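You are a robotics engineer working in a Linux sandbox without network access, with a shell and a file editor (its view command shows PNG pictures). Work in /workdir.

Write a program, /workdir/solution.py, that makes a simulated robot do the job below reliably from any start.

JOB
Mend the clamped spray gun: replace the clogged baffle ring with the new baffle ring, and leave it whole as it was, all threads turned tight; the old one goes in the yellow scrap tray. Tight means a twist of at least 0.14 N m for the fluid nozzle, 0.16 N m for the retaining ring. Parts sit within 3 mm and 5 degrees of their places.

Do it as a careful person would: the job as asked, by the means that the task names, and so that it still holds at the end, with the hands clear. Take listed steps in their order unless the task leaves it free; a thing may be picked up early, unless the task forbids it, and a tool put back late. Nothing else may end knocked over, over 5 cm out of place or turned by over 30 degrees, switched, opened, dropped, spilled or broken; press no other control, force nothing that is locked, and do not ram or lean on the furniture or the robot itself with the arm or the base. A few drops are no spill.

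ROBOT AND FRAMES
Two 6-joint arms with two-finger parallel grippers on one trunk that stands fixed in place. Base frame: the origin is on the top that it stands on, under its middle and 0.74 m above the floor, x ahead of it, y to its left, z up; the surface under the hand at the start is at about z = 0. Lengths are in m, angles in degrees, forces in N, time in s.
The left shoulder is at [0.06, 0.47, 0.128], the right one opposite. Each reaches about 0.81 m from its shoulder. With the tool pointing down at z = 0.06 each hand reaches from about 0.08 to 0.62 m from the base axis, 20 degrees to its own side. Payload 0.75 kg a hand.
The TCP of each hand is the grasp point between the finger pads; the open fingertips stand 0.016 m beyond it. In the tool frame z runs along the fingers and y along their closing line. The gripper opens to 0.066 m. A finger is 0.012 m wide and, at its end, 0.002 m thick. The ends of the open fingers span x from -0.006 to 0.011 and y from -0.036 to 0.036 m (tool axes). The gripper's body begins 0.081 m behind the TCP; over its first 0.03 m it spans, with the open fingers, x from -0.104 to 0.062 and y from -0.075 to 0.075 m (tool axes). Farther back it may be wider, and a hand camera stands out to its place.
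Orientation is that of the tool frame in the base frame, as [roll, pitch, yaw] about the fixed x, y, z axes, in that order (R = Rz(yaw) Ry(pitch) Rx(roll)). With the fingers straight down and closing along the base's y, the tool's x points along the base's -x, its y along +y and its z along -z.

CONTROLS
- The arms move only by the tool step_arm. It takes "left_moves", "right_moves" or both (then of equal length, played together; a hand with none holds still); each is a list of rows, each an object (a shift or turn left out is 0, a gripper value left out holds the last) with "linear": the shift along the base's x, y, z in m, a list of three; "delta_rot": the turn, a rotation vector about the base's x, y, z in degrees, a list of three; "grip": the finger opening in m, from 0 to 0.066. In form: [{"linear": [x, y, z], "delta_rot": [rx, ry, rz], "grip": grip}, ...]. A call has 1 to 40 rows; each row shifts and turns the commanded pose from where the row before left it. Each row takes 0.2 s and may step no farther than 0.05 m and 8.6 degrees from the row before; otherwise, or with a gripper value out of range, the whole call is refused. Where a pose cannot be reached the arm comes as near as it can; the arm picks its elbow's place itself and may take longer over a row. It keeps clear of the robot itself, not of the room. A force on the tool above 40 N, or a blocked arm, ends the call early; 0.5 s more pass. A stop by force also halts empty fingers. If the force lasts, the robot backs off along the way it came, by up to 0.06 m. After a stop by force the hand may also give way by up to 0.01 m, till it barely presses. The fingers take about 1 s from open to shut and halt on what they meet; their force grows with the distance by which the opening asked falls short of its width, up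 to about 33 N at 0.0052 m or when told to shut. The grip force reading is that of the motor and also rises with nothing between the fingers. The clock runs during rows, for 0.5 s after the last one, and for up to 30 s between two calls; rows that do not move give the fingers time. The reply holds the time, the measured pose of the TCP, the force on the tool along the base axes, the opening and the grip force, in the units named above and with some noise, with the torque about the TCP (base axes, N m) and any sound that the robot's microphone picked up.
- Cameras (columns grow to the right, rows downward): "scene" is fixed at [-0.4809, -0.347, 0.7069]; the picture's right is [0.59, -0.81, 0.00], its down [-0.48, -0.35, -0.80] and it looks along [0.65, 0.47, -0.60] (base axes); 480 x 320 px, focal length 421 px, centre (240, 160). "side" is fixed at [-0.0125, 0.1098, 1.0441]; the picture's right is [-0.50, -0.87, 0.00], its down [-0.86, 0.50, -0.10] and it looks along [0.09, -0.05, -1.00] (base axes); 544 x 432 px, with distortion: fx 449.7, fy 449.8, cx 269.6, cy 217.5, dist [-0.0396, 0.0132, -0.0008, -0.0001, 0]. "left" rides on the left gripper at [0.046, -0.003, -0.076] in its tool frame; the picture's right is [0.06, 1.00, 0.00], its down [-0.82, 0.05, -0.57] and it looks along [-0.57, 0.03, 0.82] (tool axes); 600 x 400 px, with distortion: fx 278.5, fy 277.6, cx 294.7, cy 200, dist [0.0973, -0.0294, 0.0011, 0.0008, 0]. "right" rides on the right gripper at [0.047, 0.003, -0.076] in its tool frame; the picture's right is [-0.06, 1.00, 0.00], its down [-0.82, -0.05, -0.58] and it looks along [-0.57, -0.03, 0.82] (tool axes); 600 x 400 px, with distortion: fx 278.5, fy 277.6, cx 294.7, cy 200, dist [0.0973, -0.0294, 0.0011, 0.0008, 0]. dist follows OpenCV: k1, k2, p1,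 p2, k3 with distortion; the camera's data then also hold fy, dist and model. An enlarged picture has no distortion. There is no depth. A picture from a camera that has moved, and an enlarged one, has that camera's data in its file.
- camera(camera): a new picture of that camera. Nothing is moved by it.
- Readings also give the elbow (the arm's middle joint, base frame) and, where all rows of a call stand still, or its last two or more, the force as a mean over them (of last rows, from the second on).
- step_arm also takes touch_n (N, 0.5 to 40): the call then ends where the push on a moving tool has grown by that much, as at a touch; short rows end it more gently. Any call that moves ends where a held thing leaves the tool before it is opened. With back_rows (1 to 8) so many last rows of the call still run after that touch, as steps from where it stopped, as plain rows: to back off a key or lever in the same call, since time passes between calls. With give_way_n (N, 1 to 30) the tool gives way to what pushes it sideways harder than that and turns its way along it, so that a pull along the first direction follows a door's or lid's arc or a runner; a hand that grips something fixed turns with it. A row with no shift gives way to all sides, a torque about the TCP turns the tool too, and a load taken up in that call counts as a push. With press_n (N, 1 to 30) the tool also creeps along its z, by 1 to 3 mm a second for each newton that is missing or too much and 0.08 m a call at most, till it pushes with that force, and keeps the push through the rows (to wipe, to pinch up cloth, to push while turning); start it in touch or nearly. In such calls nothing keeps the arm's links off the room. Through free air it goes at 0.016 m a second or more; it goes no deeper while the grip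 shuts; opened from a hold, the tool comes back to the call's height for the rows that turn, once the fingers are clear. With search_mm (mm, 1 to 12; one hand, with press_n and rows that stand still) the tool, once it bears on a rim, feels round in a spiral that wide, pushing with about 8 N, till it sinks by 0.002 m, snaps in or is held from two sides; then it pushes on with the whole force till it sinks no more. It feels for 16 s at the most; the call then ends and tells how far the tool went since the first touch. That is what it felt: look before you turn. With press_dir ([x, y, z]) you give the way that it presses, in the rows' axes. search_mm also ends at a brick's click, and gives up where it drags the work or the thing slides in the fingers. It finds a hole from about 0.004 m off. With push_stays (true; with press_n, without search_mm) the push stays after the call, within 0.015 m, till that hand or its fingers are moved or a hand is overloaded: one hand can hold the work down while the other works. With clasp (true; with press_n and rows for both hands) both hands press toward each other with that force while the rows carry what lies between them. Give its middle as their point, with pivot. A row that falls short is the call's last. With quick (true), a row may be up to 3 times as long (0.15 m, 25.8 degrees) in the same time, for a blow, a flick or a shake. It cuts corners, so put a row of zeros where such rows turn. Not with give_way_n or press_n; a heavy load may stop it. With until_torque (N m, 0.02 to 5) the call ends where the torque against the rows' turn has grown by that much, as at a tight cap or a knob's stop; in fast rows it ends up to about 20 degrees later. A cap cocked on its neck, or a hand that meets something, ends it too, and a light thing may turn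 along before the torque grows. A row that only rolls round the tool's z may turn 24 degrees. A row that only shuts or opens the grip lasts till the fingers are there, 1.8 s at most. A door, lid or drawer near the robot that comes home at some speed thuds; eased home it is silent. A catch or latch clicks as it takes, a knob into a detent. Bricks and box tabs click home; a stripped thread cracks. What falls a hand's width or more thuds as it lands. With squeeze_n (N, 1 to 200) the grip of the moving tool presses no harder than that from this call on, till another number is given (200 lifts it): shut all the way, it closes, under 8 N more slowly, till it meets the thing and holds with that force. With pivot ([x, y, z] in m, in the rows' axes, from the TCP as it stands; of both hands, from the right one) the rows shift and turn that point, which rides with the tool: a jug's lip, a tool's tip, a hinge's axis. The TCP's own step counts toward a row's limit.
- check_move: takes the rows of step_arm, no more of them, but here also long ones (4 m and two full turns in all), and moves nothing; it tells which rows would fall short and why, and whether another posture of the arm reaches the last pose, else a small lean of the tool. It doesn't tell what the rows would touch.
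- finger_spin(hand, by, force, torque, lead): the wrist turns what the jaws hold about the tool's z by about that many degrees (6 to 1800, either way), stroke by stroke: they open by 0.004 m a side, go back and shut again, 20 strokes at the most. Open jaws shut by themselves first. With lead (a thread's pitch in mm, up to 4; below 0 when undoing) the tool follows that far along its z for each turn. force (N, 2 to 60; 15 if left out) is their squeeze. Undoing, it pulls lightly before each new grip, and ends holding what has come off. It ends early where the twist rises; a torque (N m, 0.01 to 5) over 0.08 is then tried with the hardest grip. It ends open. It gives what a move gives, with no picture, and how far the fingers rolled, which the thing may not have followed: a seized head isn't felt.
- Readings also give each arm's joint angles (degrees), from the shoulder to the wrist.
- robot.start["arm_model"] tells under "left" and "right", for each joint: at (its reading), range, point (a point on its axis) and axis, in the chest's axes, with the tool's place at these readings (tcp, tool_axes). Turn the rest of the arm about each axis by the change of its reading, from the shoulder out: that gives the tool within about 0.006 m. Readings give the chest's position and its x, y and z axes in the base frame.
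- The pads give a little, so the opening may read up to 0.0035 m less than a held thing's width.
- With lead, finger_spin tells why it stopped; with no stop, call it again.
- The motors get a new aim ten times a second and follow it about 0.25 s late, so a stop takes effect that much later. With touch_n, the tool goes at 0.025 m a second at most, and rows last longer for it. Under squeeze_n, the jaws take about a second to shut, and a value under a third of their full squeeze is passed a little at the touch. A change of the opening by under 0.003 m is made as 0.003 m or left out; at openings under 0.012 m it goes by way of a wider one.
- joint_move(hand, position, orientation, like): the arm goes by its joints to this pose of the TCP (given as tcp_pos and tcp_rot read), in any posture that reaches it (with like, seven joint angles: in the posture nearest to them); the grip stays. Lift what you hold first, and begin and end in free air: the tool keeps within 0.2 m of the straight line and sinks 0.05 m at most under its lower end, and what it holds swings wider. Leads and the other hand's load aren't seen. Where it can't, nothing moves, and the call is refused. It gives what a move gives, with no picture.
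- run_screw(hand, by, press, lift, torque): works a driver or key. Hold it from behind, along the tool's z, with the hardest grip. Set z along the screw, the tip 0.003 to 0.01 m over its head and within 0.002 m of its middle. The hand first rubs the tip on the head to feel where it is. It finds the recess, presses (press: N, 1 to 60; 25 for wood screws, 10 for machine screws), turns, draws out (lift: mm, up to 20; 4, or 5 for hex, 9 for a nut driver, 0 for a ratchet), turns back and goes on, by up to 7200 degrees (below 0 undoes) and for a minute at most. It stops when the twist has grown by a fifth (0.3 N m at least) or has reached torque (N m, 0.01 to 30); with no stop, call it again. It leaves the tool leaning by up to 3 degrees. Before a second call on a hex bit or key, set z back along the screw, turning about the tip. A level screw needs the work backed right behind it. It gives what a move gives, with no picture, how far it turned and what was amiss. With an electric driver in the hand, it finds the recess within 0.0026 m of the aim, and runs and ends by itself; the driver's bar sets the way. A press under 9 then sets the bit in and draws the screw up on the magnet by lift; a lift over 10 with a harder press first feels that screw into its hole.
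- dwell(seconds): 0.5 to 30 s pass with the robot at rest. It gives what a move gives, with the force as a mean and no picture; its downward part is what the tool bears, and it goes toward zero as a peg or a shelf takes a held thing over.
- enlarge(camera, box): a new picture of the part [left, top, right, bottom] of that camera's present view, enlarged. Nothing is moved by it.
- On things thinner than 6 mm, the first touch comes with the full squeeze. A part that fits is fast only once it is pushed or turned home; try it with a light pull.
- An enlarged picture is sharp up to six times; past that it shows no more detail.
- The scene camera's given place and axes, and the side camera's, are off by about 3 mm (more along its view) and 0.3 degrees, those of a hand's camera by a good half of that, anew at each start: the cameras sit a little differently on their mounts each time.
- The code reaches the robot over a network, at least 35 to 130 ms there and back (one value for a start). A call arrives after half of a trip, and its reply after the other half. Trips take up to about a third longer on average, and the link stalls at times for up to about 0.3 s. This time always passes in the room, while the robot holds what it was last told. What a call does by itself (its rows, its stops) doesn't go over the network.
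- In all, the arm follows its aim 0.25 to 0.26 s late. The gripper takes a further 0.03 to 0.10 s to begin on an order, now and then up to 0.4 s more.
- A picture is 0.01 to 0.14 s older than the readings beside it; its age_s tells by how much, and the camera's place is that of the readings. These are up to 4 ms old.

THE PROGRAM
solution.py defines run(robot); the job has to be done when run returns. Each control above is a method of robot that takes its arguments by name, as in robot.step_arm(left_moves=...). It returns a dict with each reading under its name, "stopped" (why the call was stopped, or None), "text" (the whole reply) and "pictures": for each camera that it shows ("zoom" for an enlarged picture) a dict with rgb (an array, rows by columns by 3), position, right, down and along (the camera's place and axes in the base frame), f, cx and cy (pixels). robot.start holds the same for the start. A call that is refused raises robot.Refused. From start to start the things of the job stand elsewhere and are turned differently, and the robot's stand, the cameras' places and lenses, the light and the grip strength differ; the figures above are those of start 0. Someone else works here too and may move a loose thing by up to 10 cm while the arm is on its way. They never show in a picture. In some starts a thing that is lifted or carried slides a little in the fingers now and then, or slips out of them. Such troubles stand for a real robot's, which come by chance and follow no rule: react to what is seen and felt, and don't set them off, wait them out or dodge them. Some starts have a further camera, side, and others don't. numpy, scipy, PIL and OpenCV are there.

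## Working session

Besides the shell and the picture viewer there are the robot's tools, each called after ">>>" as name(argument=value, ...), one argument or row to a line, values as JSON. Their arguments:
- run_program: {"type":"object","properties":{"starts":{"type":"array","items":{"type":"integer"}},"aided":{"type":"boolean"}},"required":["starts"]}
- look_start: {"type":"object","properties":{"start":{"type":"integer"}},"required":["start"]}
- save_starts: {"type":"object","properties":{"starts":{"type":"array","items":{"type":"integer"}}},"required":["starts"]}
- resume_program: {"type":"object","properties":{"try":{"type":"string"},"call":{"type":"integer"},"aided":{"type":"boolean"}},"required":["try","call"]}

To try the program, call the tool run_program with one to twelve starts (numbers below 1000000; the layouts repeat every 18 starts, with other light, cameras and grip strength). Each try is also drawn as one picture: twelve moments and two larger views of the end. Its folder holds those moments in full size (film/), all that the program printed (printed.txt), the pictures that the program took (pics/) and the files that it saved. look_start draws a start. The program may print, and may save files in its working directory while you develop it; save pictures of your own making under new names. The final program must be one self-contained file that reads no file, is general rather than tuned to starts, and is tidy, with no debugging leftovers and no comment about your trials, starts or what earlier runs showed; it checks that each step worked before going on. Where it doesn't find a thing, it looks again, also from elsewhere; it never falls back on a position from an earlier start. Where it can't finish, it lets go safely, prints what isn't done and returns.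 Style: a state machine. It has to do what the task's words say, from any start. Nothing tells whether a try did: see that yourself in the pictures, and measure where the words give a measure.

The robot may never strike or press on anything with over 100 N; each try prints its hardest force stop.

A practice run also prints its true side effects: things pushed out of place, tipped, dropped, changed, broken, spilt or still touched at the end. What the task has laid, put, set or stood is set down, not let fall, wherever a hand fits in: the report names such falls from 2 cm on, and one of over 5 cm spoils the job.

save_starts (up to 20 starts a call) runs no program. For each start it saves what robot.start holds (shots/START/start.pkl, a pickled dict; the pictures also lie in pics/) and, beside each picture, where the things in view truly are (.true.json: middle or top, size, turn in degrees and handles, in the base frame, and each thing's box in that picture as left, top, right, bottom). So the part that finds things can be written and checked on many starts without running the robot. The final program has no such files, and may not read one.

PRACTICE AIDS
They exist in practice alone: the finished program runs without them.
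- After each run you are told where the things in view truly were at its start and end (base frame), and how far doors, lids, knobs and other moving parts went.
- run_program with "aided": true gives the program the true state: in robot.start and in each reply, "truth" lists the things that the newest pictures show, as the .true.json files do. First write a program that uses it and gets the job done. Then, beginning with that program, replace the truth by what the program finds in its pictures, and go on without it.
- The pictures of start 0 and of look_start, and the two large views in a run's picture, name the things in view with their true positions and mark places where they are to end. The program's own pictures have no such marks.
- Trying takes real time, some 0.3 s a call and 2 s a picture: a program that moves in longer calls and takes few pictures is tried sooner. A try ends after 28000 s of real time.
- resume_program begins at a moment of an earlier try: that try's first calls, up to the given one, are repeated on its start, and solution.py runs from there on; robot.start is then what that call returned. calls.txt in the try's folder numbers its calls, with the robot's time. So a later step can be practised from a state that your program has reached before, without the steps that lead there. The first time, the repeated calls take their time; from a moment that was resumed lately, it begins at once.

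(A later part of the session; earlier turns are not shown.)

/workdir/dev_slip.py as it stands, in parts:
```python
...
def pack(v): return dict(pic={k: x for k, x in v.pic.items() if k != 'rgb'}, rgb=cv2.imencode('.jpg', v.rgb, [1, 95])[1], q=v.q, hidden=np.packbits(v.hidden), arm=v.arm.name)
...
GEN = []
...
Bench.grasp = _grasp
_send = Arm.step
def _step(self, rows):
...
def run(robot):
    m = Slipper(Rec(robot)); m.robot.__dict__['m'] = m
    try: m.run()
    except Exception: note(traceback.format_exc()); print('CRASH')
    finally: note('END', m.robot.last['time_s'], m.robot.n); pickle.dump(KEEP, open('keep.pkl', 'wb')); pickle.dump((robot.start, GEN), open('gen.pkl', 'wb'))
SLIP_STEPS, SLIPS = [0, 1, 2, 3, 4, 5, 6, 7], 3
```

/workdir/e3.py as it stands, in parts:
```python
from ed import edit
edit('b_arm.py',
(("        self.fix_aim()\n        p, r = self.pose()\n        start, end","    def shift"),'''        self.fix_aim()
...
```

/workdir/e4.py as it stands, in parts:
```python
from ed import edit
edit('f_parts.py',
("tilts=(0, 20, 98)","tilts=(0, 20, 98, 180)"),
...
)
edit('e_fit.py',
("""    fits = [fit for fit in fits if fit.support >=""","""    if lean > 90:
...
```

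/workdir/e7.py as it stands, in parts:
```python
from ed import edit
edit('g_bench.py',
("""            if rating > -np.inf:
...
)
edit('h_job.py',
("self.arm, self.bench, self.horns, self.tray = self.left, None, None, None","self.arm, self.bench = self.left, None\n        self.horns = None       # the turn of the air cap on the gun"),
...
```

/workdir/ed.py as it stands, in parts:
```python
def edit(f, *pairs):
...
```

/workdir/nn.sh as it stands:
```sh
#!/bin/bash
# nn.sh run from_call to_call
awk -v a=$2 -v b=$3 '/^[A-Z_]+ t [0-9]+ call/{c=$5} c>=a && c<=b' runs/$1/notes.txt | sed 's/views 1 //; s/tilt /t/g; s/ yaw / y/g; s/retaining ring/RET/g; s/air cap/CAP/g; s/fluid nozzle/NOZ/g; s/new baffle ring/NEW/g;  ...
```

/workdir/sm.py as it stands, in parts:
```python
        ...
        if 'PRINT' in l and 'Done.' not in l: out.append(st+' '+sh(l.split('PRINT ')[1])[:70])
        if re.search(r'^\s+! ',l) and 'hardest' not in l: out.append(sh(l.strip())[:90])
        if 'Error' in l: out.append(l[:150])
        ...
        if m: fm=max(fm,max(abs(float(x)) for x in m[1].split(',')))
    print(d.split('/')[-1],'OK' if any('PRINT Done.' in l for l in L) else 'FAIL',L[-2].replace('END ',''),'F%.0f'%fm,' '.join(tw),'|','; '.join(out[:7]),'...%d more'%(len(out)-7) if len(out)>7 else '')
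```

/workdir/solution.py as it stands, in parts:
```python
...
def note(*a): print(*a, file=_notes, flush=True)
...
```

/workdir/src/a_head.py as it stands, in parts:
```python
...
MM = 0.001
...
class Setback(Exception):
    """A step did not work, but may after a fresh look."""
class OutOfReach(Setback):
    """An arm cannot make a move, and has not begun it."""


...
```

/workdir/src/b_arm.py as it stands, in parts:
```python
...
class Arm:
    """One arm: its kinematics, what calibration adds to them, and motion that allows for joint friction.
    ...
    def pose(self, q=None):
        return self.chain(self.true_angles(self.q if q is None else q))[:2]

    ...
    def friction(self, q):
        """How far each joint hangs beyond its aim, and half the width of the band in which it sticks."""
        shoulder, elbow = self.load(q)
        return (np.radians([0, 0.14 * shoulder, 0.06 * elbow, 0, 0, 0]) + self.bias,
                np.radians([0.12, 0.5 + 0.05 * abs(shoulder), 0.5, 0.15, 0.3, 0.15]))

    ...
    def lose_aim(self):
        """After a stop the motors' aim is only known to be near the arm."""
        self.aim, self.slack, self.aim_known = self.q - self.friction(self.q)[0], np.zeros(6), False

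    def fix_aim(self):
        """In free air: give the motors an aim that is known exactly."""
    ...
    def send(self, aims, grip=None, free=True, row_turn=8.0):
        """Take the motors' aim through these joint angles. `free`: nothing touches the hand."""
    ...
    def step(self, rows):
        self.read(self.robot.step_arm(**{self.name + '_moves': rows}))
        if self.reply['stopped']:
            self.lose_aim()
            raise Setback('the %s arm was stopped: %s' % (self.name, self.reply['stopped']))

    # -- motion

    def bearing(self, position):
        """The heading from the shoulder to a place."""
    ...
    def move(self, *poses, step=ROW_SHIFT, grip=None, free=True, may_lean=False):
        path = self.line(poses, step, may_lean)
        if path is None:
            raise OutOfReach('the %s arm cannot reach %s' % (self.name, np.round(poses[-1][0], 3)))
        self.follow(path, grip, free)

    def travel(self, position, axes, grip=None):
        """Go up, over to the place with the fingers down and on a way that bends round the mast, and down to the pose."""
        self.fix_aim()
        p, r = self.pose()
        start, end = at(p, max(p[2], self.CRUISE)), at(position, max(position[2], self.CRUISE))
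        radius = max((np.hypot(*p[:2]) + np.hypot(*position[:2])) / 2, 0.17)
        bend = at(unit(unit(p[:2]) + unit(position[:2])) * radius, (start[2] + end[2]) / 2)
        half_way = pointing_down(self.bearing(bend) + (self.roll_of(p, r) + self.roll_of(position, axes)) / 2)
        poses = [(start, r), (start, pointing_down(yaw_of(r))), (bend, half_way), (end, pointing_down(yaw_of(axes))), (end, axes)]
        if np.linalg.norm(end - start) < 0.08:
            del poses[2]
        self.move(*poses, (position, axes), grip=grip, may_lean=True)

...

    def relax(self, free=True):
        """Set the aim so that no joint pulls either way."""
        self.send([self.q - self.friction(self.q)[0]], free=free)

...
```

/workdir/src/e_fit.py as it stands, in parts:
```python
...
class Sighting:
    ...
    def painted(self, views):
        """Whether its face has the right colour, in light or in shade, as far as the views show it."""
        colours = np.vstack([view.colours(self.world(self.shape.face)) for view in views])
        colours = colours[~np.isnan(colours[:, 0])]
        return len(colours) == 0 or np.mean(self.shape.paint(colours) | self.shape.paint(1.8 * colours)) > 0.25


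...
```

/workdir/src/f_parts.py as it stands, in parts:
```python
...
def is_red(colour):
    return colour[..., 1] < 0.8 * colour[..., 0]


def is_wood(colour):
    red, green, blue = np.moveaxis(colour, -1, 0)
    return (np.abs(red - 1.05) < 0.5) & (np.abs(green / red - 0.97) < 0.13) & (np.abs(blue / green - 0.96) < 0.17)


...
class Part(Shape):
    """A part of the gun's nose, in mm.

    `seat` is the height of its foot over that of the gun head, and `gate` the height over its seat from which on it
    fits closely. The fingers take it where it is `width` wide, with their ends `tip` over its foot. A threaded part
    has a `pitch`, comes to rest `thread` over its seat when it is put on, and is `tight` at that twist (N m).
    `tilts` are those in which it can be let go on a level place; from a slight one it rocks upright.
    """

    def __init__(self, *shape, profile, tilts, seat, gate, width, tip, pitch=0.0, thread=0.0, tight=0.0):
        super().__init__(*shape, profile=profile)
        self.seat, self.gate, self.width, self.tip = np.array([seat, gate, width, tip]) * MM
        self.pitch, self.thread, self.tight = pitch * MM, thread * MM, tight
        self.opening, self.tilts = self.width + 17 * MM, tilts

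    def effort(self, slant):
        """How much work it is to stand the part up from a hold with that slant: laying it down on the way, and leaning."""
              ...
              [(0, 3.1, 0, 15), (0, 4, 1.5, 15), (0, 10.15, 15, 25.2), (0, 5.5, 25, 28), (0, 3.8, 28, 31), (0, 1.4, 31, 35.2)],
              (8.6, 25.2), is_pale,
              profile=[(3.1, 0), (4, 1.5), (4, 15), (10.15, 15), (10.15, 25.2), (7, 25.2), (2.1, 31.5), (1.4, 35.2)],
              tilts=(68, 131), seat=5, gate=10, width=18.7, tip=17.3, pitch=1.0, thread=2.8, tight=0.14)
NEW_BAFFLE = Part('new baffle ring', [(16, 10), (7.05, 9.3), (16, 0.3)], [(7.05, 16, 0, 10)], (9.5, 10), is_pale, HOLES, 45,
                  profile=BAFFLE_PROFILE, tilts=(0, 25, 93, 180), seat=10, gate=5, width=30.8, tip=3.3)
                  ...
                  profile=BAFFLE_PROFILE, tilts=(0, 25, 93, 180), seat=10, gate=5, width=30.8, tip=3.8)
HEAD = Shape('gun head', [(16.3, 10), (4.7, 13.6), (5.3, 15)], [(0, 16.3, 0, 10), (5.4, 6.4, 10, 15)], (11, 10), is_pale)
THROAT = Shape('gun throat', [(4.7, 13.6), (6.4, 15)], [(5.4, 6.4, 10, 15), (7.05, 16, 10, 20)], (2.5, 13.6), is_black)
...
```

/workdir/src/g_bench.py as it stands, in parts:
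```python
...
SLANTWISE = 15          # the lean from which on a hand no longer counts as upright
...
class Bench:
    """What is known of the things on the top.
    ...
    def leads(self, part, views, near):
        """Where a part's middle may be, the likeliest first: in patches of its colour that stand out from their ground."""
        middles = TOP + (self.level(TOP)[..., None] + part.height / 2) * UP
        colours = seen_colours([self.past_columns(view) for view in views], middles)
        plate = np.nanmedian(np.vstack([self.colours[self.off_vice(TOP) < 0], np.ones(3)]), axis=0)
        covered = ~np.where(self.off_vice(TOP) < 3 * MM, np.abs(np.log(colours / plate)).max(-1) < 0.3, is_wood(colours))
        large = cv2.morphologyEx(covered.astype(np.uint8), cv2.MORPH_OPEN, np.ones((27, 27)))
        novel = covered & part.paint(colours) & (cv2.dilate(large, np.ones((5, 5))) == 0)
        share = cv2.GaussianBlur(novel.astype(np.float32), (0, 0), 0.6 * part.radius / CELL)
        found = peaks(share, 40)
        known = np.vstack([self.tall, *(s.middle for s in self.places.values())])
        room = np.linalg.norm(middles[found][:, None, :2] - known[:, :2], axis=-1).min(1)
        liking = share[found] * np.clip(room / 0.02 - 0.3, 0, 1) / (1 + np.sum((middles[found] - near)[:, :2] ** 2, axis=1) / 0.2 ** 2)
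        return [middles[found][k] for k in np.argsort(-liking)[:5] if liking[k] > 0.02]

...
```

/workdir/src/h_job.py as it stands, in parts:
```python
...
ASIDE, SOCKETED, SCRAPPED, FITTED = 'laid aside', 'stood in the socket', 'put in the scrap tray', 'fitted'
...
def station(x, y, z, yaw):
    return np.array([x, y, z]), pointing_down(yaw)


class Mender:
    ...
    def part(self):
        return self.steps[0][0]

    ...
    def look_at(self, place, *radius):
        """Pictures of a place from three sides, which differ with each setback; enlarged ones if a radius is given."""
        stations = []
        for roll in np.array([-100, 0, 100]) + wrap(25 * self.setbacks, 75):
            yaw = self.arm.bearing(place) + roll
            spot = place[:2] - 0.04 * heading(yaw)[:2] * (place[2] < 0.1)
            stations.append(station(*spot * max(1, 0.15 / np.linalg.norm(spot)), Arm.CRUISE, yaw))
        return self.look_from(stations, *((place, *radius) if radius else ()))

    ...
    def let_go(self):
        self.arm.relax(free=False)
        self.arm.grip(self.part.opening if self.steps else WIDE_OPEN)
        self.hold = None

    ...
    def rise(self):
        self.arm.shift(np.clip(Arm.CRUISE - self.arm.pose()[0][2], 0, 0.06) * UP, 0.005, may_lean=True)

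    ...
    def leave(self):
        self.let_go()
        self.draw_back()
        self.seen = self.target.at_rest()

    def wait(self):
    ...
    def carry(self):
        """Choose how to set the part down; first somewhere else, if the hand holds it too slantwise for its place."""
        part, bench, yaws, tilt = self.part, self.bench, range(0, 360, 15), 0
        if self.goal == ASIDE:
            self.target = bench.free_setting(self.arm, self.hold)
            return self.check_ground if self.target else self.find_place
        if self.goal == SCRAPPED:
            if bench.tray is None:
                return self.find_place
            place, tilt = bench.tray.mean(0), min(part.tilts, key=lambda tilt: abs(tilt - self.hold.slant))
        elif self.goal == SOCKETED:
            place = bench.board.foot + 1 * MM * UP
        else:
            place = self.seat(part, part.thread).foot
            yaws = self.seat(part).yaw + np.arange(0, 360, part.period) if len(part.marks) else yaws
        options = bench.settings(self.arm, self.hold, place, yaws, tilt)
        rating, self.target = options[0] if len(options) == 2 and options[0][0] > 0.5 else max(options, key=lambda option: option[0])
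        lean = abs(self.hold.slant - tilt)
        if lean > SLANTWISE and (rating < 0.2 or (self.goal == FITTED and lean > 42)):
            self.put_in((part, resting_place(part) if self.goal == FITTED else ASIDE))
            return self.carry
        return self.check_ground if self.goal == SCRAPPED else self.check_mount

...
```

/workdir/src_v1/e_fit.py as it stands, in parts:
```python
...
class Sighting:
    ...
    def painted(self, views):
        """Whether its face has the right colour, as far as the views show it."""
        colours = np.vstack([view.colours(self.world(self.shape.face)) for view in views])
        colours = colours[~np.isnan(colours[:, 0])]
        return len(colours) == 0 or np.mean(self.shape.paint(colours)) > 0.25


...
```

```bash
cd /workdir && cat > /tmp/e.py <<'EOF'
from ed import edit
edit('a_head.py',('"""An arm cannot make a move, and has not begun it."""','"""An arm cannot make a move."""'))
edit('b_arm.py',
('''            raise Setback('the %s arm was stopped: %s' % (self.name, self.reply['stopped']))
''','''            raise Setback('the %s arm was stopped: %s' % (self.name, self.reply['stopped']))
        if 'out of reach' in self.reply['text']:
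            self.lose_aim()
            raise OutOfReach('the %s arm fell short' % self.name)
'''),
('''    def relax(self, free=True):''','''    def unwind(self):
        """Come back from the very end of any joint's range."""
        inside = np.clip(self.q, *(self.limits + np.radians([4, -4])).T)
        if np.abs(inside - self.q).max() > np.radians(1):
            self.send([inside - self.friction(inside)[0]], free=False)

    def relax(self, free=True):'''),
('''        self.fix_aim()
        p, r = self.pose()
        start''','''        self.fix_aim()
        self.unwind()
        p, r = self.pose()
        start'''))
edit('e_fit.py',
('''        """Whether its face has the right colour, in light or in shade, as far as the views show it."""''','''        """Whether its face has the right colour, as far as the views show it."""'''),
('np.mean(self.shape.paint(colours) | self.shape.paint(1.8 * colours)) > 0.25','np.mean(self.shape.paint(colours)) > 0.25'))
edit('f_parts.py',
('''def is_wood(colour):''','''def is_metal(colour):
    """From near by, bare metal has the colour of whatever it mirrors."""
    return ~is_red(colour)


def is_wood(colour):'''),
('''    `tilts` are those in which it can be let go on a level place; from a slight one it rocks upright.
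''','''    `tilts` are those in which it can be let go on a level place; from a slight one it rocks upright.
    `looks` tells its colour as seen from afar.
'''),
('''        self.opening, self.tilts = self.width + 17 * MM, tilts
''','''        self.opening, self.tilts = self.width + 17 * MM, tilts
        self.looks = is_pale if self.paint is is_metal else self.paint
'''),
('(8.6, 25.2), is_pale','(8.6, 25.2), is_metal'),('(9.5, 10), is_pale','(9.5, 10), is_metal'),('(11, 10), is_pale','(11, 10), is_metal'))
edit('g_bench.py',('covered & part.paint(colours)','covered & part.looks(colours)'))
edit('h_job.py',
('''            stations.append(station(*spot * max(1, 0.15 / np.linalg.norm(spot)), Arm.CRUISE, yaw))''',
'''            spot[0] = max(spot[0], 0.02)
            stations.append(station(*spot * max(1, 0.15 / np.linalg.norm(spot)), Arm.CRUISE, yaw))'''),
('''        lean = abs(self.hold.slant - tilt)
        if lean > SLANTWISE and (rating < 0.2 or (self.goal == FITTED and lean > 42)):''','''        if abs(self.hold.slant - tilt) > SLANTWISE and rating < 0.2:'''),
('''            self.let_go()
        self.rise()
''','''            self.let_go()
        self.arm.unwind()
        self.rise()
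'''))
edit('/workdir/dev_slip.py',
('''_send = Arm.step''','''_ld = Bench.leads
def _leads(self, part, views, near):
    r = _ld(self, part, views, near); t = views[0].arm.robot.truth.get(part.name)
    note('   leads', *(np.round(x[:2] * 1000) for x in r), 'TRUE', t and t['centre'])
    if len(views) < 12: LEADS.append(dict(views=[pack(v) for v in views], name=part.name, near=near, truth=t, errors=views[0].arm.errors, top=views[0].arm.top_colour, bench={k: v for k, v in vars(self).items() if k not in ('board', 'places')}, board=(self.board.foot, self.board.axes), places={k.name: (v.foot, v.axes) for k, v in self.places.items()}))
    return r
LEADS = []; Bench.leads = _leads
_send = Arm.step'''),
("pickle.dump((robot.start, GEN), open('gen.pkl', 'wb'))","pickle.dump((robot.start, GEN[-12:], LEADS[-6:]), open('gen.pkl', 'wb'))"))
EOF
PYTHONPATH=/workdir python3 /tmp/e.py; ./build.sh; cat dev_slip.py >> solution.py; python3 -m py_compile solution.py;  ./nn.sh 026_start15 263 320 | grep -v "settle\|mv\|^BEGIN\|parts board" | sed 's/OLD.put in the scrap tray//' | cut -c1-110 | head -24
```

```text
1992 solution.py
CARRY t 420 call 263 pic 66  p [177.5 38. 160. ] y80
CHECK_GROUND t 420 call 263 pic 66  p [177.5 38. 160. ] y80
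 PRINT Setback: INJECTED OLD at [184. -44. 218.]
RECOVER t 425 call 266 pic 66  p [184.3 -44.5 218.4] y76
SEARCH t 428 call 270 pic 66  p [184.2 -45. 220.2] y76
EXAMINE t 466 call 284 pic 73  p [130.6 -159.7 240.9] y-65
EXAMINE t 466 call 284 pic 73  p [130.6 -159.7 240.9] y-65
 fit OLD [176.6 40.2 129.9] t12.1 y-0.7 sup 0.44 views 3 pic 76 TRUE [179. 40.] z 130 t0 y-71.0
LOCATE t 484 call 290 pic 76  p [177.8 37.3 218.9] y152
 grasp 1.00 slant 10 lean 22
 fit OLD None pic 77 TRUE [179. 40.] z 130 t0 y-71.0
SEARCH t 496 call 292 pic 77  p [171.8 22.1 173.7] y74
EXAMINE t 535 call 306 pic 84  p [130.4 -158.8 241. ] y-45
 fit OLD [176.4 39.6 129.5] t4.3 y0.0 sup 0.44 views 3 pic 87 TRUE [179. 40.] z 130 t0 y-71.0
LOCATE t 548 call 312 pic 87  p [177.1 38.8 219.2] y177
 fit OLD [176.2 38. 129.8] t1.8 y0.0 sup 0.62 pic 88 TRUE [179. 40.] z 130 t0 y-71.0
PICK t 559 call 314 pic 88  p [175.9 39.5 182. ] y80
 fit OLD [176.4 38.5 130.3] t0.2 y0.0 sup 0.75 pic 89 TRUE [179. 40.] z 130 t0 y-71.0
```

>>> run_program(
  starts=[7,8,10,17,19,21,25,29],
  aided=true,
)

```text
start 7: the program ran to its end; ended at 1252 s after 705 calls; force stops 0; side effects: none; picture: runs/027_start7/film.png
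truly, at the start (base frame, m): new baffle ring middle [0.065, 0.324, 0.017], turned 67.0 degrees; air cap middle [0.179, 0.04, 0.155], turned -90.0 degrees; retaining ring middle [0.179, 0.04, 0.136], turned -90.0 degrees; scrap top [0.115, -0.244, 0.004], turned -75.0 degrees; spray gun leaflet middle [0.364, -0.014, 0.133], turned -87.0 degrees; gun parts board middle [0.102, 0.257, 0.014], turned -92.0 degrees; clamped spray gun middle [0.179, 0.01, 0.068], turned -90.0 degrees; lacquer bottle middle [0.179, -0.71, 0.02], turned -180.0 degrees; yellow scrap tray middle [0.115, -0.244, 0.015], turned -75.0 degrees; red touch-up bottle middle [0.079, -0.7, 0.02], turned -180.0 degrees
truly, at the end (base frame, m): new baffle ring middle [0.18, 0.04, 0.135], turned -173.0 degrees; air cap middle [0.104, 0.157, 0.016], turned 40.0 degrees; fluid nozzle middle [0.154, 0.231, 0.025], turned 117.0 degrees; retaining ring middle [0.08, 0.228, 0.024], turned -39.0 degrees; clogged baffle ring middle [0.117, -0.243, 0.009], turned -91.0 degrees; scrap top [0.115, -0.244, 0.004], turned -75.0 degrees; gun parts board middle [0.102, 0.257, 0.014], turned -92.0 degrees; yellow scrap tray middle [0.115, -0.244, 0.015], turned -75.0 degrees; clamped spray gun middle [0.179, 0.01, 0.068], turned -90.0 degrees; spray gun leaflet middle [0.364, -0.014, 0.133], turned -87.0 degrees
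Not done: fluid nozzle not fitted; air cap not fitted; retai

start 8: the program ran to its end; ended at 806 s after 373 calls; force stops 0; side effects: gn worn was dropped, not set down; picture: runs/027_start8/film.png
truly, at the start (base frame, m): new baffle ring middle [0.005, 0.24, 0.005], turned 123.0 degrees; air cap middle [0.129, 0.04, 0.155], turned -90.0 degrees; retaining ring middle [0.129, 0.04, 0.136], turned -90.0 degrees; scrap top [0.021, -0.223, 0.004], turned -79.0 degrees; spray gun leaflet middle [0.334, -0.008, 0.133], turned -98.0 degrees; gun parts board middle [0.107, 0.247, 0.014], turned -89.0 degrees; clamped spray gun middle [0.129, 0.01, 0.068], turned -90.0 degrees
truly, at the end (base frame, m): new baffle ring middle [0.005, 0.24, 0.005], turned 123.0 degrees; air cap middle [0.221, 0.394, 0.014], turned 142.0 degrees; fluid nozzle middle [0.151, 0.084, 0.032], turned 41.0 degrees; retaining ring middle [0.087, 0.215, 0.024], turned -75.0 degrees; clogged baffle ring middle [0.158, -0.388, 0.016], turned 92.0 degrees; scrap top [0.021, -0.223, 0.004], turned -79.0 degrees; gun parts board middle [0.107, 0.247, 0.014], turned -89.0 degrees; spray gun leaflet middle [0.334, -0.008, 0.133], turned -98.0 degrees; clamped spray gun middle [0.129, 0.01, 0.068], turned -90.0 degrees; yellow scrap tray middle [0.021, -0.223, 0.015], turned -79.0 degrees
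truly, parts that move: teal mailer left inner wall turns from 90 (shut) to 0 (open) degrees: -0 at the start, -0 to -0 on the way, -0 at the end
Not done: clogged baffle ring not put in the scrap tray; new

start 10: the program ran to its end; ended at 1105 s after 692 calls; force stops 0; side effects: none; picture: runs/027_start10/film.png
truly, at the start (base frame, m): new baffle ring middle [0.159, 0.204, 0.017], turned -52.0 degrees; air cap middle [0.179, 0.04, 0.155], turned -90.0 degrees; retaining ring middle [0.179, 0.04, 0.136], turned -90.0 degrees; scrap top [0.074, -0.217, 0.004], turned -71.0 degrees; spray gun leaflet middle [0.401, 0.049, 0.133], turned -87.0 degrees; clamped spray gun middle [0.179, 0.01, 0.068], turned -90.0 degrees; gun parts board middle [0.167, 0.253, 0.014], turned -89.0 degrees; lacquer bottle middle [0.179, -0.71, 0.02], turned -180.0 degrees
truly, at the end (base frame, m): new baffle ring middle [0.179, 0.039, 0.135], turned -180.0 degrees; air cap middle [0.179, 0.04, 0.155], turned -90.0 degrees; fluid nozzle middle [0.179, 0.04, 0.142], turned -58.0 degrees; retaining ring middle [0.179, 0.04, 0.136], turned -90.0 degrees; clogged baffle ring middle [0.073, -0.214, 0.009], turned -84.0 degrees; scrap top [0.074, -0.217, 0.004], turned -71.0 degrees; gun parts board middle [0.167, 0.253, 0.014], turned -89.0 degrees; spray gun leaflet middle [0.401, 0.049, 0.133], turned -87.0 degrees; clamped spray gun middle [0.179, 0.01, 0.068], turned -90.0 degrees; yellow scrap tray middle [0.074, -0.217, 0.015], turned -71.0 degrees
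Done.

start 17: the program ran to its end; ended at 587 s after 365 calls; force stops 0; side effects: gn worn was dropped, not set down; picture: runs/027_start17/film.png
truly, at the start (base frame, m): new baffle ring middle [0.021, 0.295, 0.017], turned -113.0 degrees; air cap middle [0.129, 0.04, 0.155], turned -90.0 degrees; retaining ring middle [0.129, 0.04, 0.136], turned -90.0 degrees; scrap top [0.043, -0.196, 0.004], turned -99.0 degrees; spray gun leaflet middle [0.318, 0.016, 0.133], turned -90.0 degrees; gun parts board middle [0.094, 0.245, 0.014], turned -94.0 degrees
truly, at the end (base frame, m): new baffle ring middle [0.021, 0.295, 0.017], turned -113.0 degrees; air cap middle [0.128, 0.264, 0.028], turned -160.0 degrees; fluid nozzle middle [0.132, 0.208, 0.031], turned 150.0 degrees; retaining ring middle [0.081, 0.229, 0.024], turned 128.0 degrees; clogged baffle ring middle [0.2, 0.003, 0.005], turned 166.0 degrees; scrap top [0.043, -0.196, 0.004], turned -99.0 degrees; gun parts board middle [0.094, 0.245, 0.014], turned -94.0 degrees; spray gun leaflet middle [0.319, 0.016, 0.133], turned -90.0 degrees; clamped spray gun middle [0.129, 0.01, 0.068], turned -90.0 degrees; yellow scrap tray middle [0.043, -0.196, 0.015], turned -99.0 degrees
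Not done: clogged baffle ring not put in the scrap tray; new

start 19: the program ran to its end; ended at 1489 s after 890 calls; force stops 0; side effects: none; picture: runs/027_start19/film.png
truly, at the start (base frame, m): new baffle ring middle [0.067, 0.294, 0.017], turned -15.0 degrees; air cap middle [0.129, 0.04, 0.155], turned -90.0 degrees; retaining ring middle [0.129, 0.04, 0.136], turned -90.0 degrees; scrap top [0.093, -0.238, 0.004], turned -96.0 degrees; spray gun leaflet middle [0.345, 0.099, 0.133], turned -88.0 degrees; clamped spray gun middle [0.129, 0.01, 0.068], turned -90.0 degrees; gun parts board middle [0.013, 0.269, 0.014], turned -96.0 degrees; lacquer bottle middle [0.129, -0.71, 0.02], turned -180.0 degrees; yellow scrap tray middle [0.093, -0.238, 0.015], turned -96.0 degrees
truly, at the end (base frame, m): new baffle ring middle [0.129, 0.041, 0.135], turned 0.0 degrees; air cap middle [0.129, 0.04, 0.156], turned 93.0 degrees; fluid nozzle middle [0.129, 0.04, 0.142], turned -115.0 degrees; retaining ring middle [0.129, 0.04, 0.136], turned -63.0 degrees; clogged baffle ring middle [0.095, -0.238, 0.009], turned -90.0 degrees; scrap top [0.093, -0.238, 0.004], turned -96.0 degrees; spray gun leaflet middle [0.345, 0.099, 0.133], turned -88.0 degrees; gun parts board middle [0.013, 0.269, 0.014], turned -96.0 degrees; yellow scrap tray middle [0.093, -0.238, 0.015], turned -96.0 degrees; clamped spray gun middle [0.129, 0.01, 0.068], turned -90.0 degrees
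Done.

start 21: the program ran to its end; ended at 1975 s after 661 calls; force stops 0; side effects: none; picture: runs/027_start21/film.png
truly, at the start (base frame, m): new baffle ring middle [0.15, 0.189, 0.017], turned 150.0 degrees; air cap middle [0.129, 0.04, 0.155], turned -90.0 degrees; retaining ring middle [0.129, 0.04, 0.136], turned -90.0 degrees; scrap top [0.158, -0.226, 0.004], turned -82.0 degrees; spray gun leaflet middle [0.333, 0.081, 0.133], turned -94.0 degrees; clamped spray gun middle [0.129, 0.01, 0.068], turned -90.0 degrees; yellow scrap tray middle [0.158, -0.226, 0.015], turned -82.0 degrees; gun parts board middle [0.083, 0.248, 0.014], turned -76.0 degrees
truly, at the end (base frame, m): new baffle ring middle [0.129, 0.04, 0.135], turned -90.0 degrees; air cap middle [0.098, 0.2, 0.028], turned -146.0 degrees; fluid nozzle middle [0.502, 0.443, 0.01], turned -152.0 degrees; retaining ring middle [0.068, 0.225, 0.024], turned -111.0 degrees; scrap top [0.158, -0.226, 0.004], turned -82.0 degrees; clamped spray gun middle [0.129, 0.01, 0.068], turned -90.0 degrees; yellow scrap tray middle [0.158, -0.226, 0.015], turned -82.0 degrees; spray gun leaflet middle [0.419, 0.032, 0.133], turned -108.0 degrees; gun parts board middle [0.083, 0.248, 0.014], turned -76.0 degrees
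Not done: fluid nozzle not fitted; air cap not fitted; retai

start 25: the program ran to its end; ended at 1232 s after 417 calls; force stops 0; side effects: none; picture: runs/027_start25/film.png
truly, at the start (base frame, m): new baffle ring middle [0.065, 0.324, 0.017], turned 67.0 degrees; air cap middle [0.179, 0.04, 0.155], turned -90.0 degrees; retaining ring middle [0.179, 0.04, 0.136], turned -90.0 degrees; scrap top [0.115, -0.244, 0.004], turned -75.0 degrees; spray gun leaflet middle [0.364, -0.014, 0.133], turned -87.0 degrees; clamped spray gun middle [0.179, 0.01, 0.068], turned -90.0 degrees; gun parts board middle [0.102, 0.257, 0.014], turned -92.0 degrees; yellow scrap tray middle [0.115, -0.244, 0.015], turned -75.0 degrees
truly, at the end (base frame, m): new baffle ring middle [0.065, 0.324, 0.017], turned 67.0 degrees; air cap middle [0.093, 0.24, 0.028], turned -82.0 degrees; fluid nozzle middle [0.038, 0.045, 0.013], turned 57.0 degrees; retaining ring middle [0.183, 0.157, 0.021], turned -120.0 degrees; clogged baffle ring middle [0.179, 0.04, 0.135], turned -90.0 degrees; scrap top [0.115, -0.244, 0.004], turned -75.0 degrees; gun parts board middle [0.102, 0.257, 0.014], turned -92.0 degrees; yellow scrap tray middle [0.115, -0.244, 0.015], turned -75.0 degrees; clamped spray gun middle [0.179, 0.01, 0.068], turned -90.0 degrees; spray gun leaflet middle [0.412, -0.057, 0.133], turned -95.0 degrees
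Not done: fluid nozzle not stood in the socket; clogged baff

start 29: the program ran to its end; ended at 588 s after 301 calls; force stops 0; side effects: none; picture: runs/027_start29/film.png
truly, at the start (base frame, m): new baffle ring middle [0.064, 0.293, 0.012], turned -7.0 degrees; air cap middle [0.129, -0.01, 0.155], turned -90.0 degrees; retaining ring middle [0.129, -0.01, 0.136], turned -90.0 degrees; scrap top [0.058, -0.261, 0.004], turned -65.0 degrees; spray gun leaflet middle [0.338, 0.007, 0.133], turned -81.0 degrees; clamped spray gun middle [0.129, -0.04, 0.068], turned -90.0 degrees; gun parts board middle [0.081, 0.202, 0.014], turned -56.0 degrees; yellow scrap tray middle [0.058, -0.261, 0.015], turned -65.0 degrees
truly, at the end (base frame, m): new baffle ring middle [0.064, 0.293, 0.012], turned -7.0 degrees; air cap middle [0.178, 0.117, 0.014], turned 44.0 degrees; fluid nozzle middle [0.225, -0.026, 0.013], turned 4.0 degrees; retaining ring middle [0.091, 0.149, 0.024], turned -84.0 degrees; clogged baffle ring middle [0.129, -0.01, 0.135], turned -88.0 degrees; scrap top [0.058, -0.261, 0.004], turned -65.0 degrees; gun parts board middle [0.081, 0.202, 0.014], turned -56.0 degrees; spray gun leaflet middle [0.338, 0.007, 0.133], turned -81.0 degrees; yellow scrap tray middle [0.058, -0.261, 0.015], turned -65.0 degrees; clamped spray gun middle [0.129, -0.04, 0.068], turned -90.0 degrees
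Not done: fluid nozzle not stood in the socket; clogged baff
```

```bash
cd /workdir && sed -i "s/and 'hardest' not in l:/and 'hardest' not in l and 'thud' not in l:/; s/out\[:7\]/out[:9]/; s/len(out)-7) if len(out)>7/len(out)-9) if len(out)>9/" sm.py && cat > rs.sh <<'EOF'
#!/bin/bash
# compact story: rs.sh run from to
./nn.sh $1 $2 $3 200 | grep -v "settle\|mv miss\|^BEGIN\|parts board\|capyaw\|thud\|^RECOVER\|^CARRY" | sed -E 's/^([A-Z_]+) t [0-9]+ call ([0-9]+) pic.*/\1\2/; s/ views 3//; s/ y-?[0-9.]+//g; s/ pic / #/; s/PRINT Setback://; s/\.[0-9]([] ])/\1/g; s/\. / /g; s/\.\]/]/g; s/^ +//; s/^fit //' | awk '/^[A-Z_]+[0-9]+$/{printf "%s%s", (p?" ":"\n"), $0; p=1; next} {printf " | %s", $0; p=0}' | cut -c1-${4:-200}; echo
EOF
chmod +x rs.sh; python3 sm.py 027 | cut -c1-330; ./rs.sh 027_start7 540 705 | head -30
```

```text
027_start7 FAIL 1252.3 705 F25  | check_mount@210 INJECTED NOZ at [176.  97. 220.]; search@217 NOZ/sock; check_mount@318 INJECTED NEW at [ 57. 316. 138.]; search@325 NEW/fitted; lower@452 NOZ does not go down; lower@478 NOZ does not go down; lower@502 NOZ does not go down; lower@529 NOZ does not go down; lower@556 NOZ does not g
027_start8 FAIL 805.5 373 F10  | check_ground@134 INJECTED CAP at [145. 159. 217.]; search@141 CAP/aside; check_mount@216 INJECTED NOZ at [161. 112. 218.]; search@223 NOZ/sock; check_ground@263 INJECTED OLD at [141. -99. 217.]; search@270 OLD/tray; ! 311 right hand out of reach, approached as far as arm can: row 2 (row 2: arm wo
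027_start10 OK 1104.9 692 F21 .23/.17/.34 .30/.31/.48 | check_mount@203 INJECTED NOZ at [223. 151. 220.]; search@210 NOZ/sock; check_ground@259 INJECTED OLD at [179.  39. 220.]; check_mount@336 INJECTED NEW at [159. 204. 138.]; search@343 NEW/fitted 
027_start17 FAIL 587.4 365 F11  | lift@108 INJECTED RET at [131.  39. 199.]; check_ground@196 INJECTED CAP at [131.  38. 216.]; check_ground@316 INJECTED OLD at [ 128. -103.  218.]; search@323 OLD/tray; locate@343 hand has no room at OLD; locate@346 hand has no room at OLD; locate@349 hand has no room at OLD; locate@352 hand has
027_start19 OK 1488.5 890 F19 .13/.29/.30 .15/.30/.36 | check_mount@214 INJECTED NOZ at [ 98. 170. 220.]; search@221 NOZ/sock; check_ground@337 INJECTED NOZ at [167. 139. 193.]; search@344 NOZ/aside; lower@428 NOZ does not go down; find_place@447 place for NOZ had to be sought again; search@607 CAP/fitted; check_ground@648 INJEC
027_start21 FAIL 1974.8 661 F11  | check_ground@150 INJECTED CAP at [ 93. 138. 218.]; search@157 CAP/aside; check_mount@228 INJECTED NOZ at [134. 102. 219.]; search@235 NOZ/sock; examine@269 NOZ is nowhere to be seen; search@274 NOZ/sock; examine@313 NOZ is nowhere to be seen; search@318 NOZ/sock; ! 334 left hand out of reach, a
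027_start25 FAIL 1231.6 417 F10  | check_ground@116 INJECTED RET at [154. 132. 219.]; search@123 RET/aside; ! 225 stopped in row 6 (left hand): held thing left tool; commanded pose is now measured o; check_mount@224 left arm was stopped: stopped in row 6 (left hand): held thing left to; search@232 NOZ/sock; examine@270 NOZ is no
027_start29 FAIL 588.0 301 F14  | check_ground@141 INJECTED CAP at [130. 108. 222.]; search@148 CAP/aside; check_mount@243 INJECTED NOZ at [122.  -4. 218.]; search@253 NOZ/sock; locate@279 hand has no room at NOZ; locate@282 hand has no room at NOZ; locate@285 hand has no room at NOZ; locate@288 hand has no room at NOZ; locate@2

CHECK_MOUNT546 | gun throat [174 40 119] t0 sup 0.40 #124 
APPROACH549 | NOZ [175 40 166] t1 sup 0.56 #125 TRUE [180 39] z 168 t1 | NOZ [173 40 143] t1 sup 0.56 #126 TRUE [179 39] z 144 t2
LOWER556 | the NOZ does not go down
CHECK_MOUNT573 | gun throat [178 34 119] t1 sup 0.59 #127 
APPROACH575 | NOZ [176 38 175] t5 sup 0.59 #128 TRUE [181 34] z 174 t6 | NOZ [177 35 148] t0 sup 0.56 #129 TRUE [181 33] z 149 t1
LOWER582 | the NOZ does not go down
CHECK_MOUNT599 | gun throat [181 30 119 ] t0 sup 0.54 #130 
APPROACH601 | NOZ [179 35 160] t1 sup 0.55 #131 TRUE [184 33] z 160 t2 | NOZ [181 31 141] t1 sup 0.51 #132 TRUE [186 29] z 141 t2
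LOWER609 | the NOZ does not go down
CHECK_MOUNT626 | gun throat [182 32 119] t1 sup 0.65 #133 
APPROACH628 | NOZ [180 35 160 ] t0 sup 0.55 #134 TRUE [185 33] z 160 t1 | NOZ [181 31 140] t1 sup 0.55 #135 TRUE [186 29] z 140 t2
LOWER639 | the NOZ does not go down
CHECK_MOUNT656 | gun throat [178 37 119] t0 sup 0.43 #136 
APPROACH658 | NOZ [177 41 160] t2 sup 0.59 #137 TRUE [183 39] z 160 t3 | NOZ [178 37 140] t1 sup 0.55 #138 TRUE [183 35] z 140 t2
LOWER668 | the NOZ does not go down
GIVE_UP684 | PRINT Not done: NOZ not fitted; CAP not fitted; RET not fitted
PUT_DOWN684 CHECK_MOUNT684 APPROACH687 | NOZ [126 225 58] t2 sup 0.57 #140 TRUE [138 225] z 59 t3 | NOZ [124 223 32] t1 sup 0.58 #141 TRUE [136 223] z 32 t2
LOWER692 | PRINT While setting the part down: the NOZ does not go down
WITHDRAW701 | END 1252 705
```

```bash
cd /workdir && ./rs.sh 027_start7 415 452 | head -8; ./rs.sh 027_start8 270 373 160| head -14;  ./rs.sh 027_start21 235 420 130 | grep -v "^EXAMINE[0-9 EXAMIN]*| NOZ None" | head -16
```

```text
APPROACH415 | NOZ [158 276 54] t68 sup 0.59 #105 TRUE [157 265] z 42 t68 | NOZ [153 275 28] t68 sup 0.64 #106 TRUE [153 264] z 16 t68
LOWER420 VERIFY427 | NOZ [154 277 21] t85 sup 0.44 #107 TRUE [150 263] z 8 t90
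LOCATE428 | grasp 0.33 slant 45 lean 41 | NOZ [153 275 21] t89 sup 0.50 #108 TRUE [150 263] z 8 t90
LOCATE430 | grasp -0.01 slant 45 lean 45 | NOZ [153 274 21] t89 sup 0.56 #109 TRUE [150 263] z 8 t90
PICK432 | grasp 0.00 slant 45 lean 45 | NOZ [153 275 21] t89 sup 0.57 #110 TRUE [150 263] z 8 t90
LIFT442 | NOZ [153 276 45] t89 sup 0.61 #111 TRUE [151 265] z 32 t90
CHECK_MOUNT444 | gun throat [180 32 119] t0 sup 0.58 #112 

SEARCH270 | leads [212 418] [158 -380] TRUE [0.158, -0.388, 0.016]
EXAMINE284 EXAMINE284 | OLD None #80 TRUE [158 -388] z -5 t90
EXAMINE290 | OLD [152 -385 14] t89 sup 0.44 views 2 #82 TRUE [158 -388] z -5 t90
LOCATE297 | grasp -0.02 slant 45 lean 45 | OLD [163 -386 16] t89 sup 0.64 #83 TRUE [158 -388] z -5 t90 | grasp -0.11 slant 125 lean 40 | OLD [153 -386 17 ] t90 
PICK305 | grasp -0.13 slant 125 lean 40 | OLD [163 -386 17] t90 sup 0.68 #86 TRUE [158 -388] z -5 t90 | ! 311 right hand out of reach, approached as far as the 
LOCATE315 | grasp -0.22 slant 105 lean 33 | OLD [163 -387 16] t90 sup 0.68 #87 TRUE [158 -388] z -5 t90
PICK318 | grasp -0.23 slant 105 lean 33 | ! 320 right hand out of reach, approached as far as the arm can: row 4 (row 4: the arm would meet the robot's body; sh
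LOCATE324 | grasp -0.23 slant 105 lean 33 | OLD [163 -387 16] t90 sup 0.66 #88 TRUE [158 -388] z -5 t90
PICK326 | grasp -0.26 slant 105 lean 33 | ! 328 right hand out of reach, approached as far as the arm can: row 4 (row 4: the arm would meet the robot's body; sh
LOCATE332 | grasp -0.26 slant 105 lean 33 | OLD [163 -387 16] t90 sup 0.69 #89 TRUE [158 -388] z -5 t90
PICK334 | grasp -0.25 slant 105 lean 33 | ! 336 right hand out of reach, approached as far as the arm can: row 4 (row 4: the arm would meet the robot's body; sh
LOCATE340 | grasp -0.25 slant 105 lean 33 | OLD [153 -387 16] t90 sup 0.69 #90 TRUE [158 -388] z -5 t90 | grasp -0.20 slant 55 lean 40 | OLD [153 -386 17 ] t90 
PICK345 | grasp -0.15 slant 50 lean 44 | OLD [163 -387 17 ] t89 sup 0.69 #92 TRUE [158 -388] z -5 t90 | ! 351 right hand out of reach, approached as far as the 

SEARCH235 | leads [398 106] [74 -24] [254 -152] [168 -68] [322 -226] TRUE [0.502, 0.443, 0.01]
EXAMINE269 EXAMINE269 | the NOZ is nowhere to be seen
LOCATE272 | grasp 0.14 slant 30 lean 30 | NOZ None #73 TRUE [502 443] z -4 t90
SEARCH274 | leads [172 -62] [318 -190] [74 -8] [398 -278] [138 186] TRUE [0.502, 0.443, 0.01]
EXAMINE313 | the NOZ is nowhere to be seen
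LOCATE316 | grasp 0.14 slant 30 lean 30 | NOZ None #93 TRUE [502 443] z -4 t90
SEARCH318 | leads [166 -70] [74 -24] [312 -190] [398 -296] [152 188] TRUE [0.502, 0.443, 0.01]
EXAMINE333 | ! 334 left hand out of reach, approached as far as the arm can: row 32 (row 32: the arm is stretched; short by 0.003 
EXAMINE345 | ! 350 left hand out of reach, approached as far as the arm can: row 15 (row 15: the arm is stretched; short by 0.004 
LOCATE350 | grasp -0.73 slant 80 lean 11 | NOZ None #108 TRUE [502 443] z -4 t90
SEARCH353 | leads [74 -30] [302 -162] [76 -78] [170 -78] [136 -88] TRUE [0.502, 0.443, 0.01]
EXAMINE379 EXAMINE379 | NOZ [84 -60 28 ] t82 sup 0.35 #122 TRUE [502 443] z -4 t90
LOCATE382 | grasp -0.62 slant 80 lean 10 | NOZ [99 -62 38] t71 sup 0.32 #123 TRUE [502 443] z -4 t90 | grasp -0.24 slant 70 lean 1
LOCATE389 | OLD [121 41 130] t0 sup 0.81 #126 TRUE [129 40] z 130 t0
PICK391 | OLD [121 41 129] t0 sup 0.75 #127 TRUE [129 40] z 130 t0
```

```bash
cd /workdir && python3 kp.py 027_start7:124,127,130 | cut -c1-10 >/dev/null; ./rs.sh 027_start21 480 661 130 | grep -v "^EXAMINE[0-9 EXAMIN]*| NOZ None" | head -8; ./rs.sh 027_start25 215 275 130 | head -8;  ./rs.sh 027_start29 243 282 130 | head -8;  ./rs.sh 027_start17 323 346 130 | head -8
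```

```text
EXAMINE482 | NEW [144 190 12] t0 sup 0.70 #152 TRUE [150 189] z 12 t0
LOCATE488 | NEW [144 191 12] t0 sup 0.98 #153 TRUE [150 189] z 12 t0
PICK490 | NEW [144 191 12] t0 sup 0.99 #154 TRUE [150 189] z 12 t0
LIFT500 | NEW [145 189 36] t0 sup 0.84 #155 TRUE [151 187] z 36 t0
CHECK_MOUNT502 | gun head [121 42 120] t0 sup 0.76 #156 
APPROACH504 | NEW [121 42 171] t0 sup 0.89 #157 TRUE [129 40] z 171 t1 | NEW [122 41 148] t0 sup 0.93 #158 TRUE [130 39] z 148 t0
LOWER509 VERIFY517 | NEW [122 42 130] t0 sup 0.86 #159 TRUE [129 40] z 130 t0

LIFT222 | NOZ [170 44 142] t0 sup 0.69 #56 TRUE [178 43] z 143 t1
CHECK_MOUNT224 | ! 225 stopped in row 6 (left hand): the held thing left the tool; the commanded pose is now the measured one | th
LOCATE229 | NOZ None #57 TRUE [38 45] z -8 t131
SEARCH232 | leads [-60 252] [-60 50] [-60 78] [-60 -252] [-60 -276] TRUE [0.038, 0.045, 0.013]
EXAMINE246 | NOZ None #67 TRUE [38 45] z -8 t131
EXAMINE252 | NOZ None #70 TRUE [38 45] z -8 t131
EXAMINE259 | NOZ None views 2 #72 TRUE [38 45] z -8 t131

CHECK_MOUNT243 | INJECTED NOZ at [122 -4 218]
LOCATE250 | NOZ None #57 TRUE [225 -26] z -7 t131
SEARCH253 | leads [216 -24] [166 -120] [76 -14] [222 182] [398 64] TRUE [0.225, -0.026, 0.013]
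EXAMINE267 | NOZ None #67 TRUE [225 -26] z -7 t131
EXAMINE273 | NOZ [204 -25 23] t131 sup 0.42 #70 TRUE [225 -26] z -7 t131
LOCATE279 | grasp -1.25 slant 140 lean 23 | the hand has no room at the NOZ
LOCATE282 | grasp -1.25 slant 140 lean 23 | the hand has no room at the NOZ

SEARCH323 | leads [204 2] TRUE [0.2, 0.003, 0.005]
EXAMINE337 | OLD [202 1 -0] t2 sup 0.58 #73 TRUE [200 3] z 0 t180
LOCATE343 | grasp -2.53 slant 3 lean 0 | the hand has no room at the OLD
LOCATE346 | grasp -2.53 slant 3 lean 0 | the hand has no room at the OLD
Traceback (most recent call last):
  File "/workdir/kp.py", line 28, in <module>
    v=view_of(k); sh=SH[k['name']]; g=Sighting(sh,*k['guess']); ims.append(draw(v,k['fit'] and Sighting(sh,*k['fit']),g)); cv2.putText(ims[-1],'%s %d'%(run,k['pic']),(5,25),0,0.8,(255,255,0),2)
                     ~~^^^^^^^^^^^
KeyError: 'gun throat'
```

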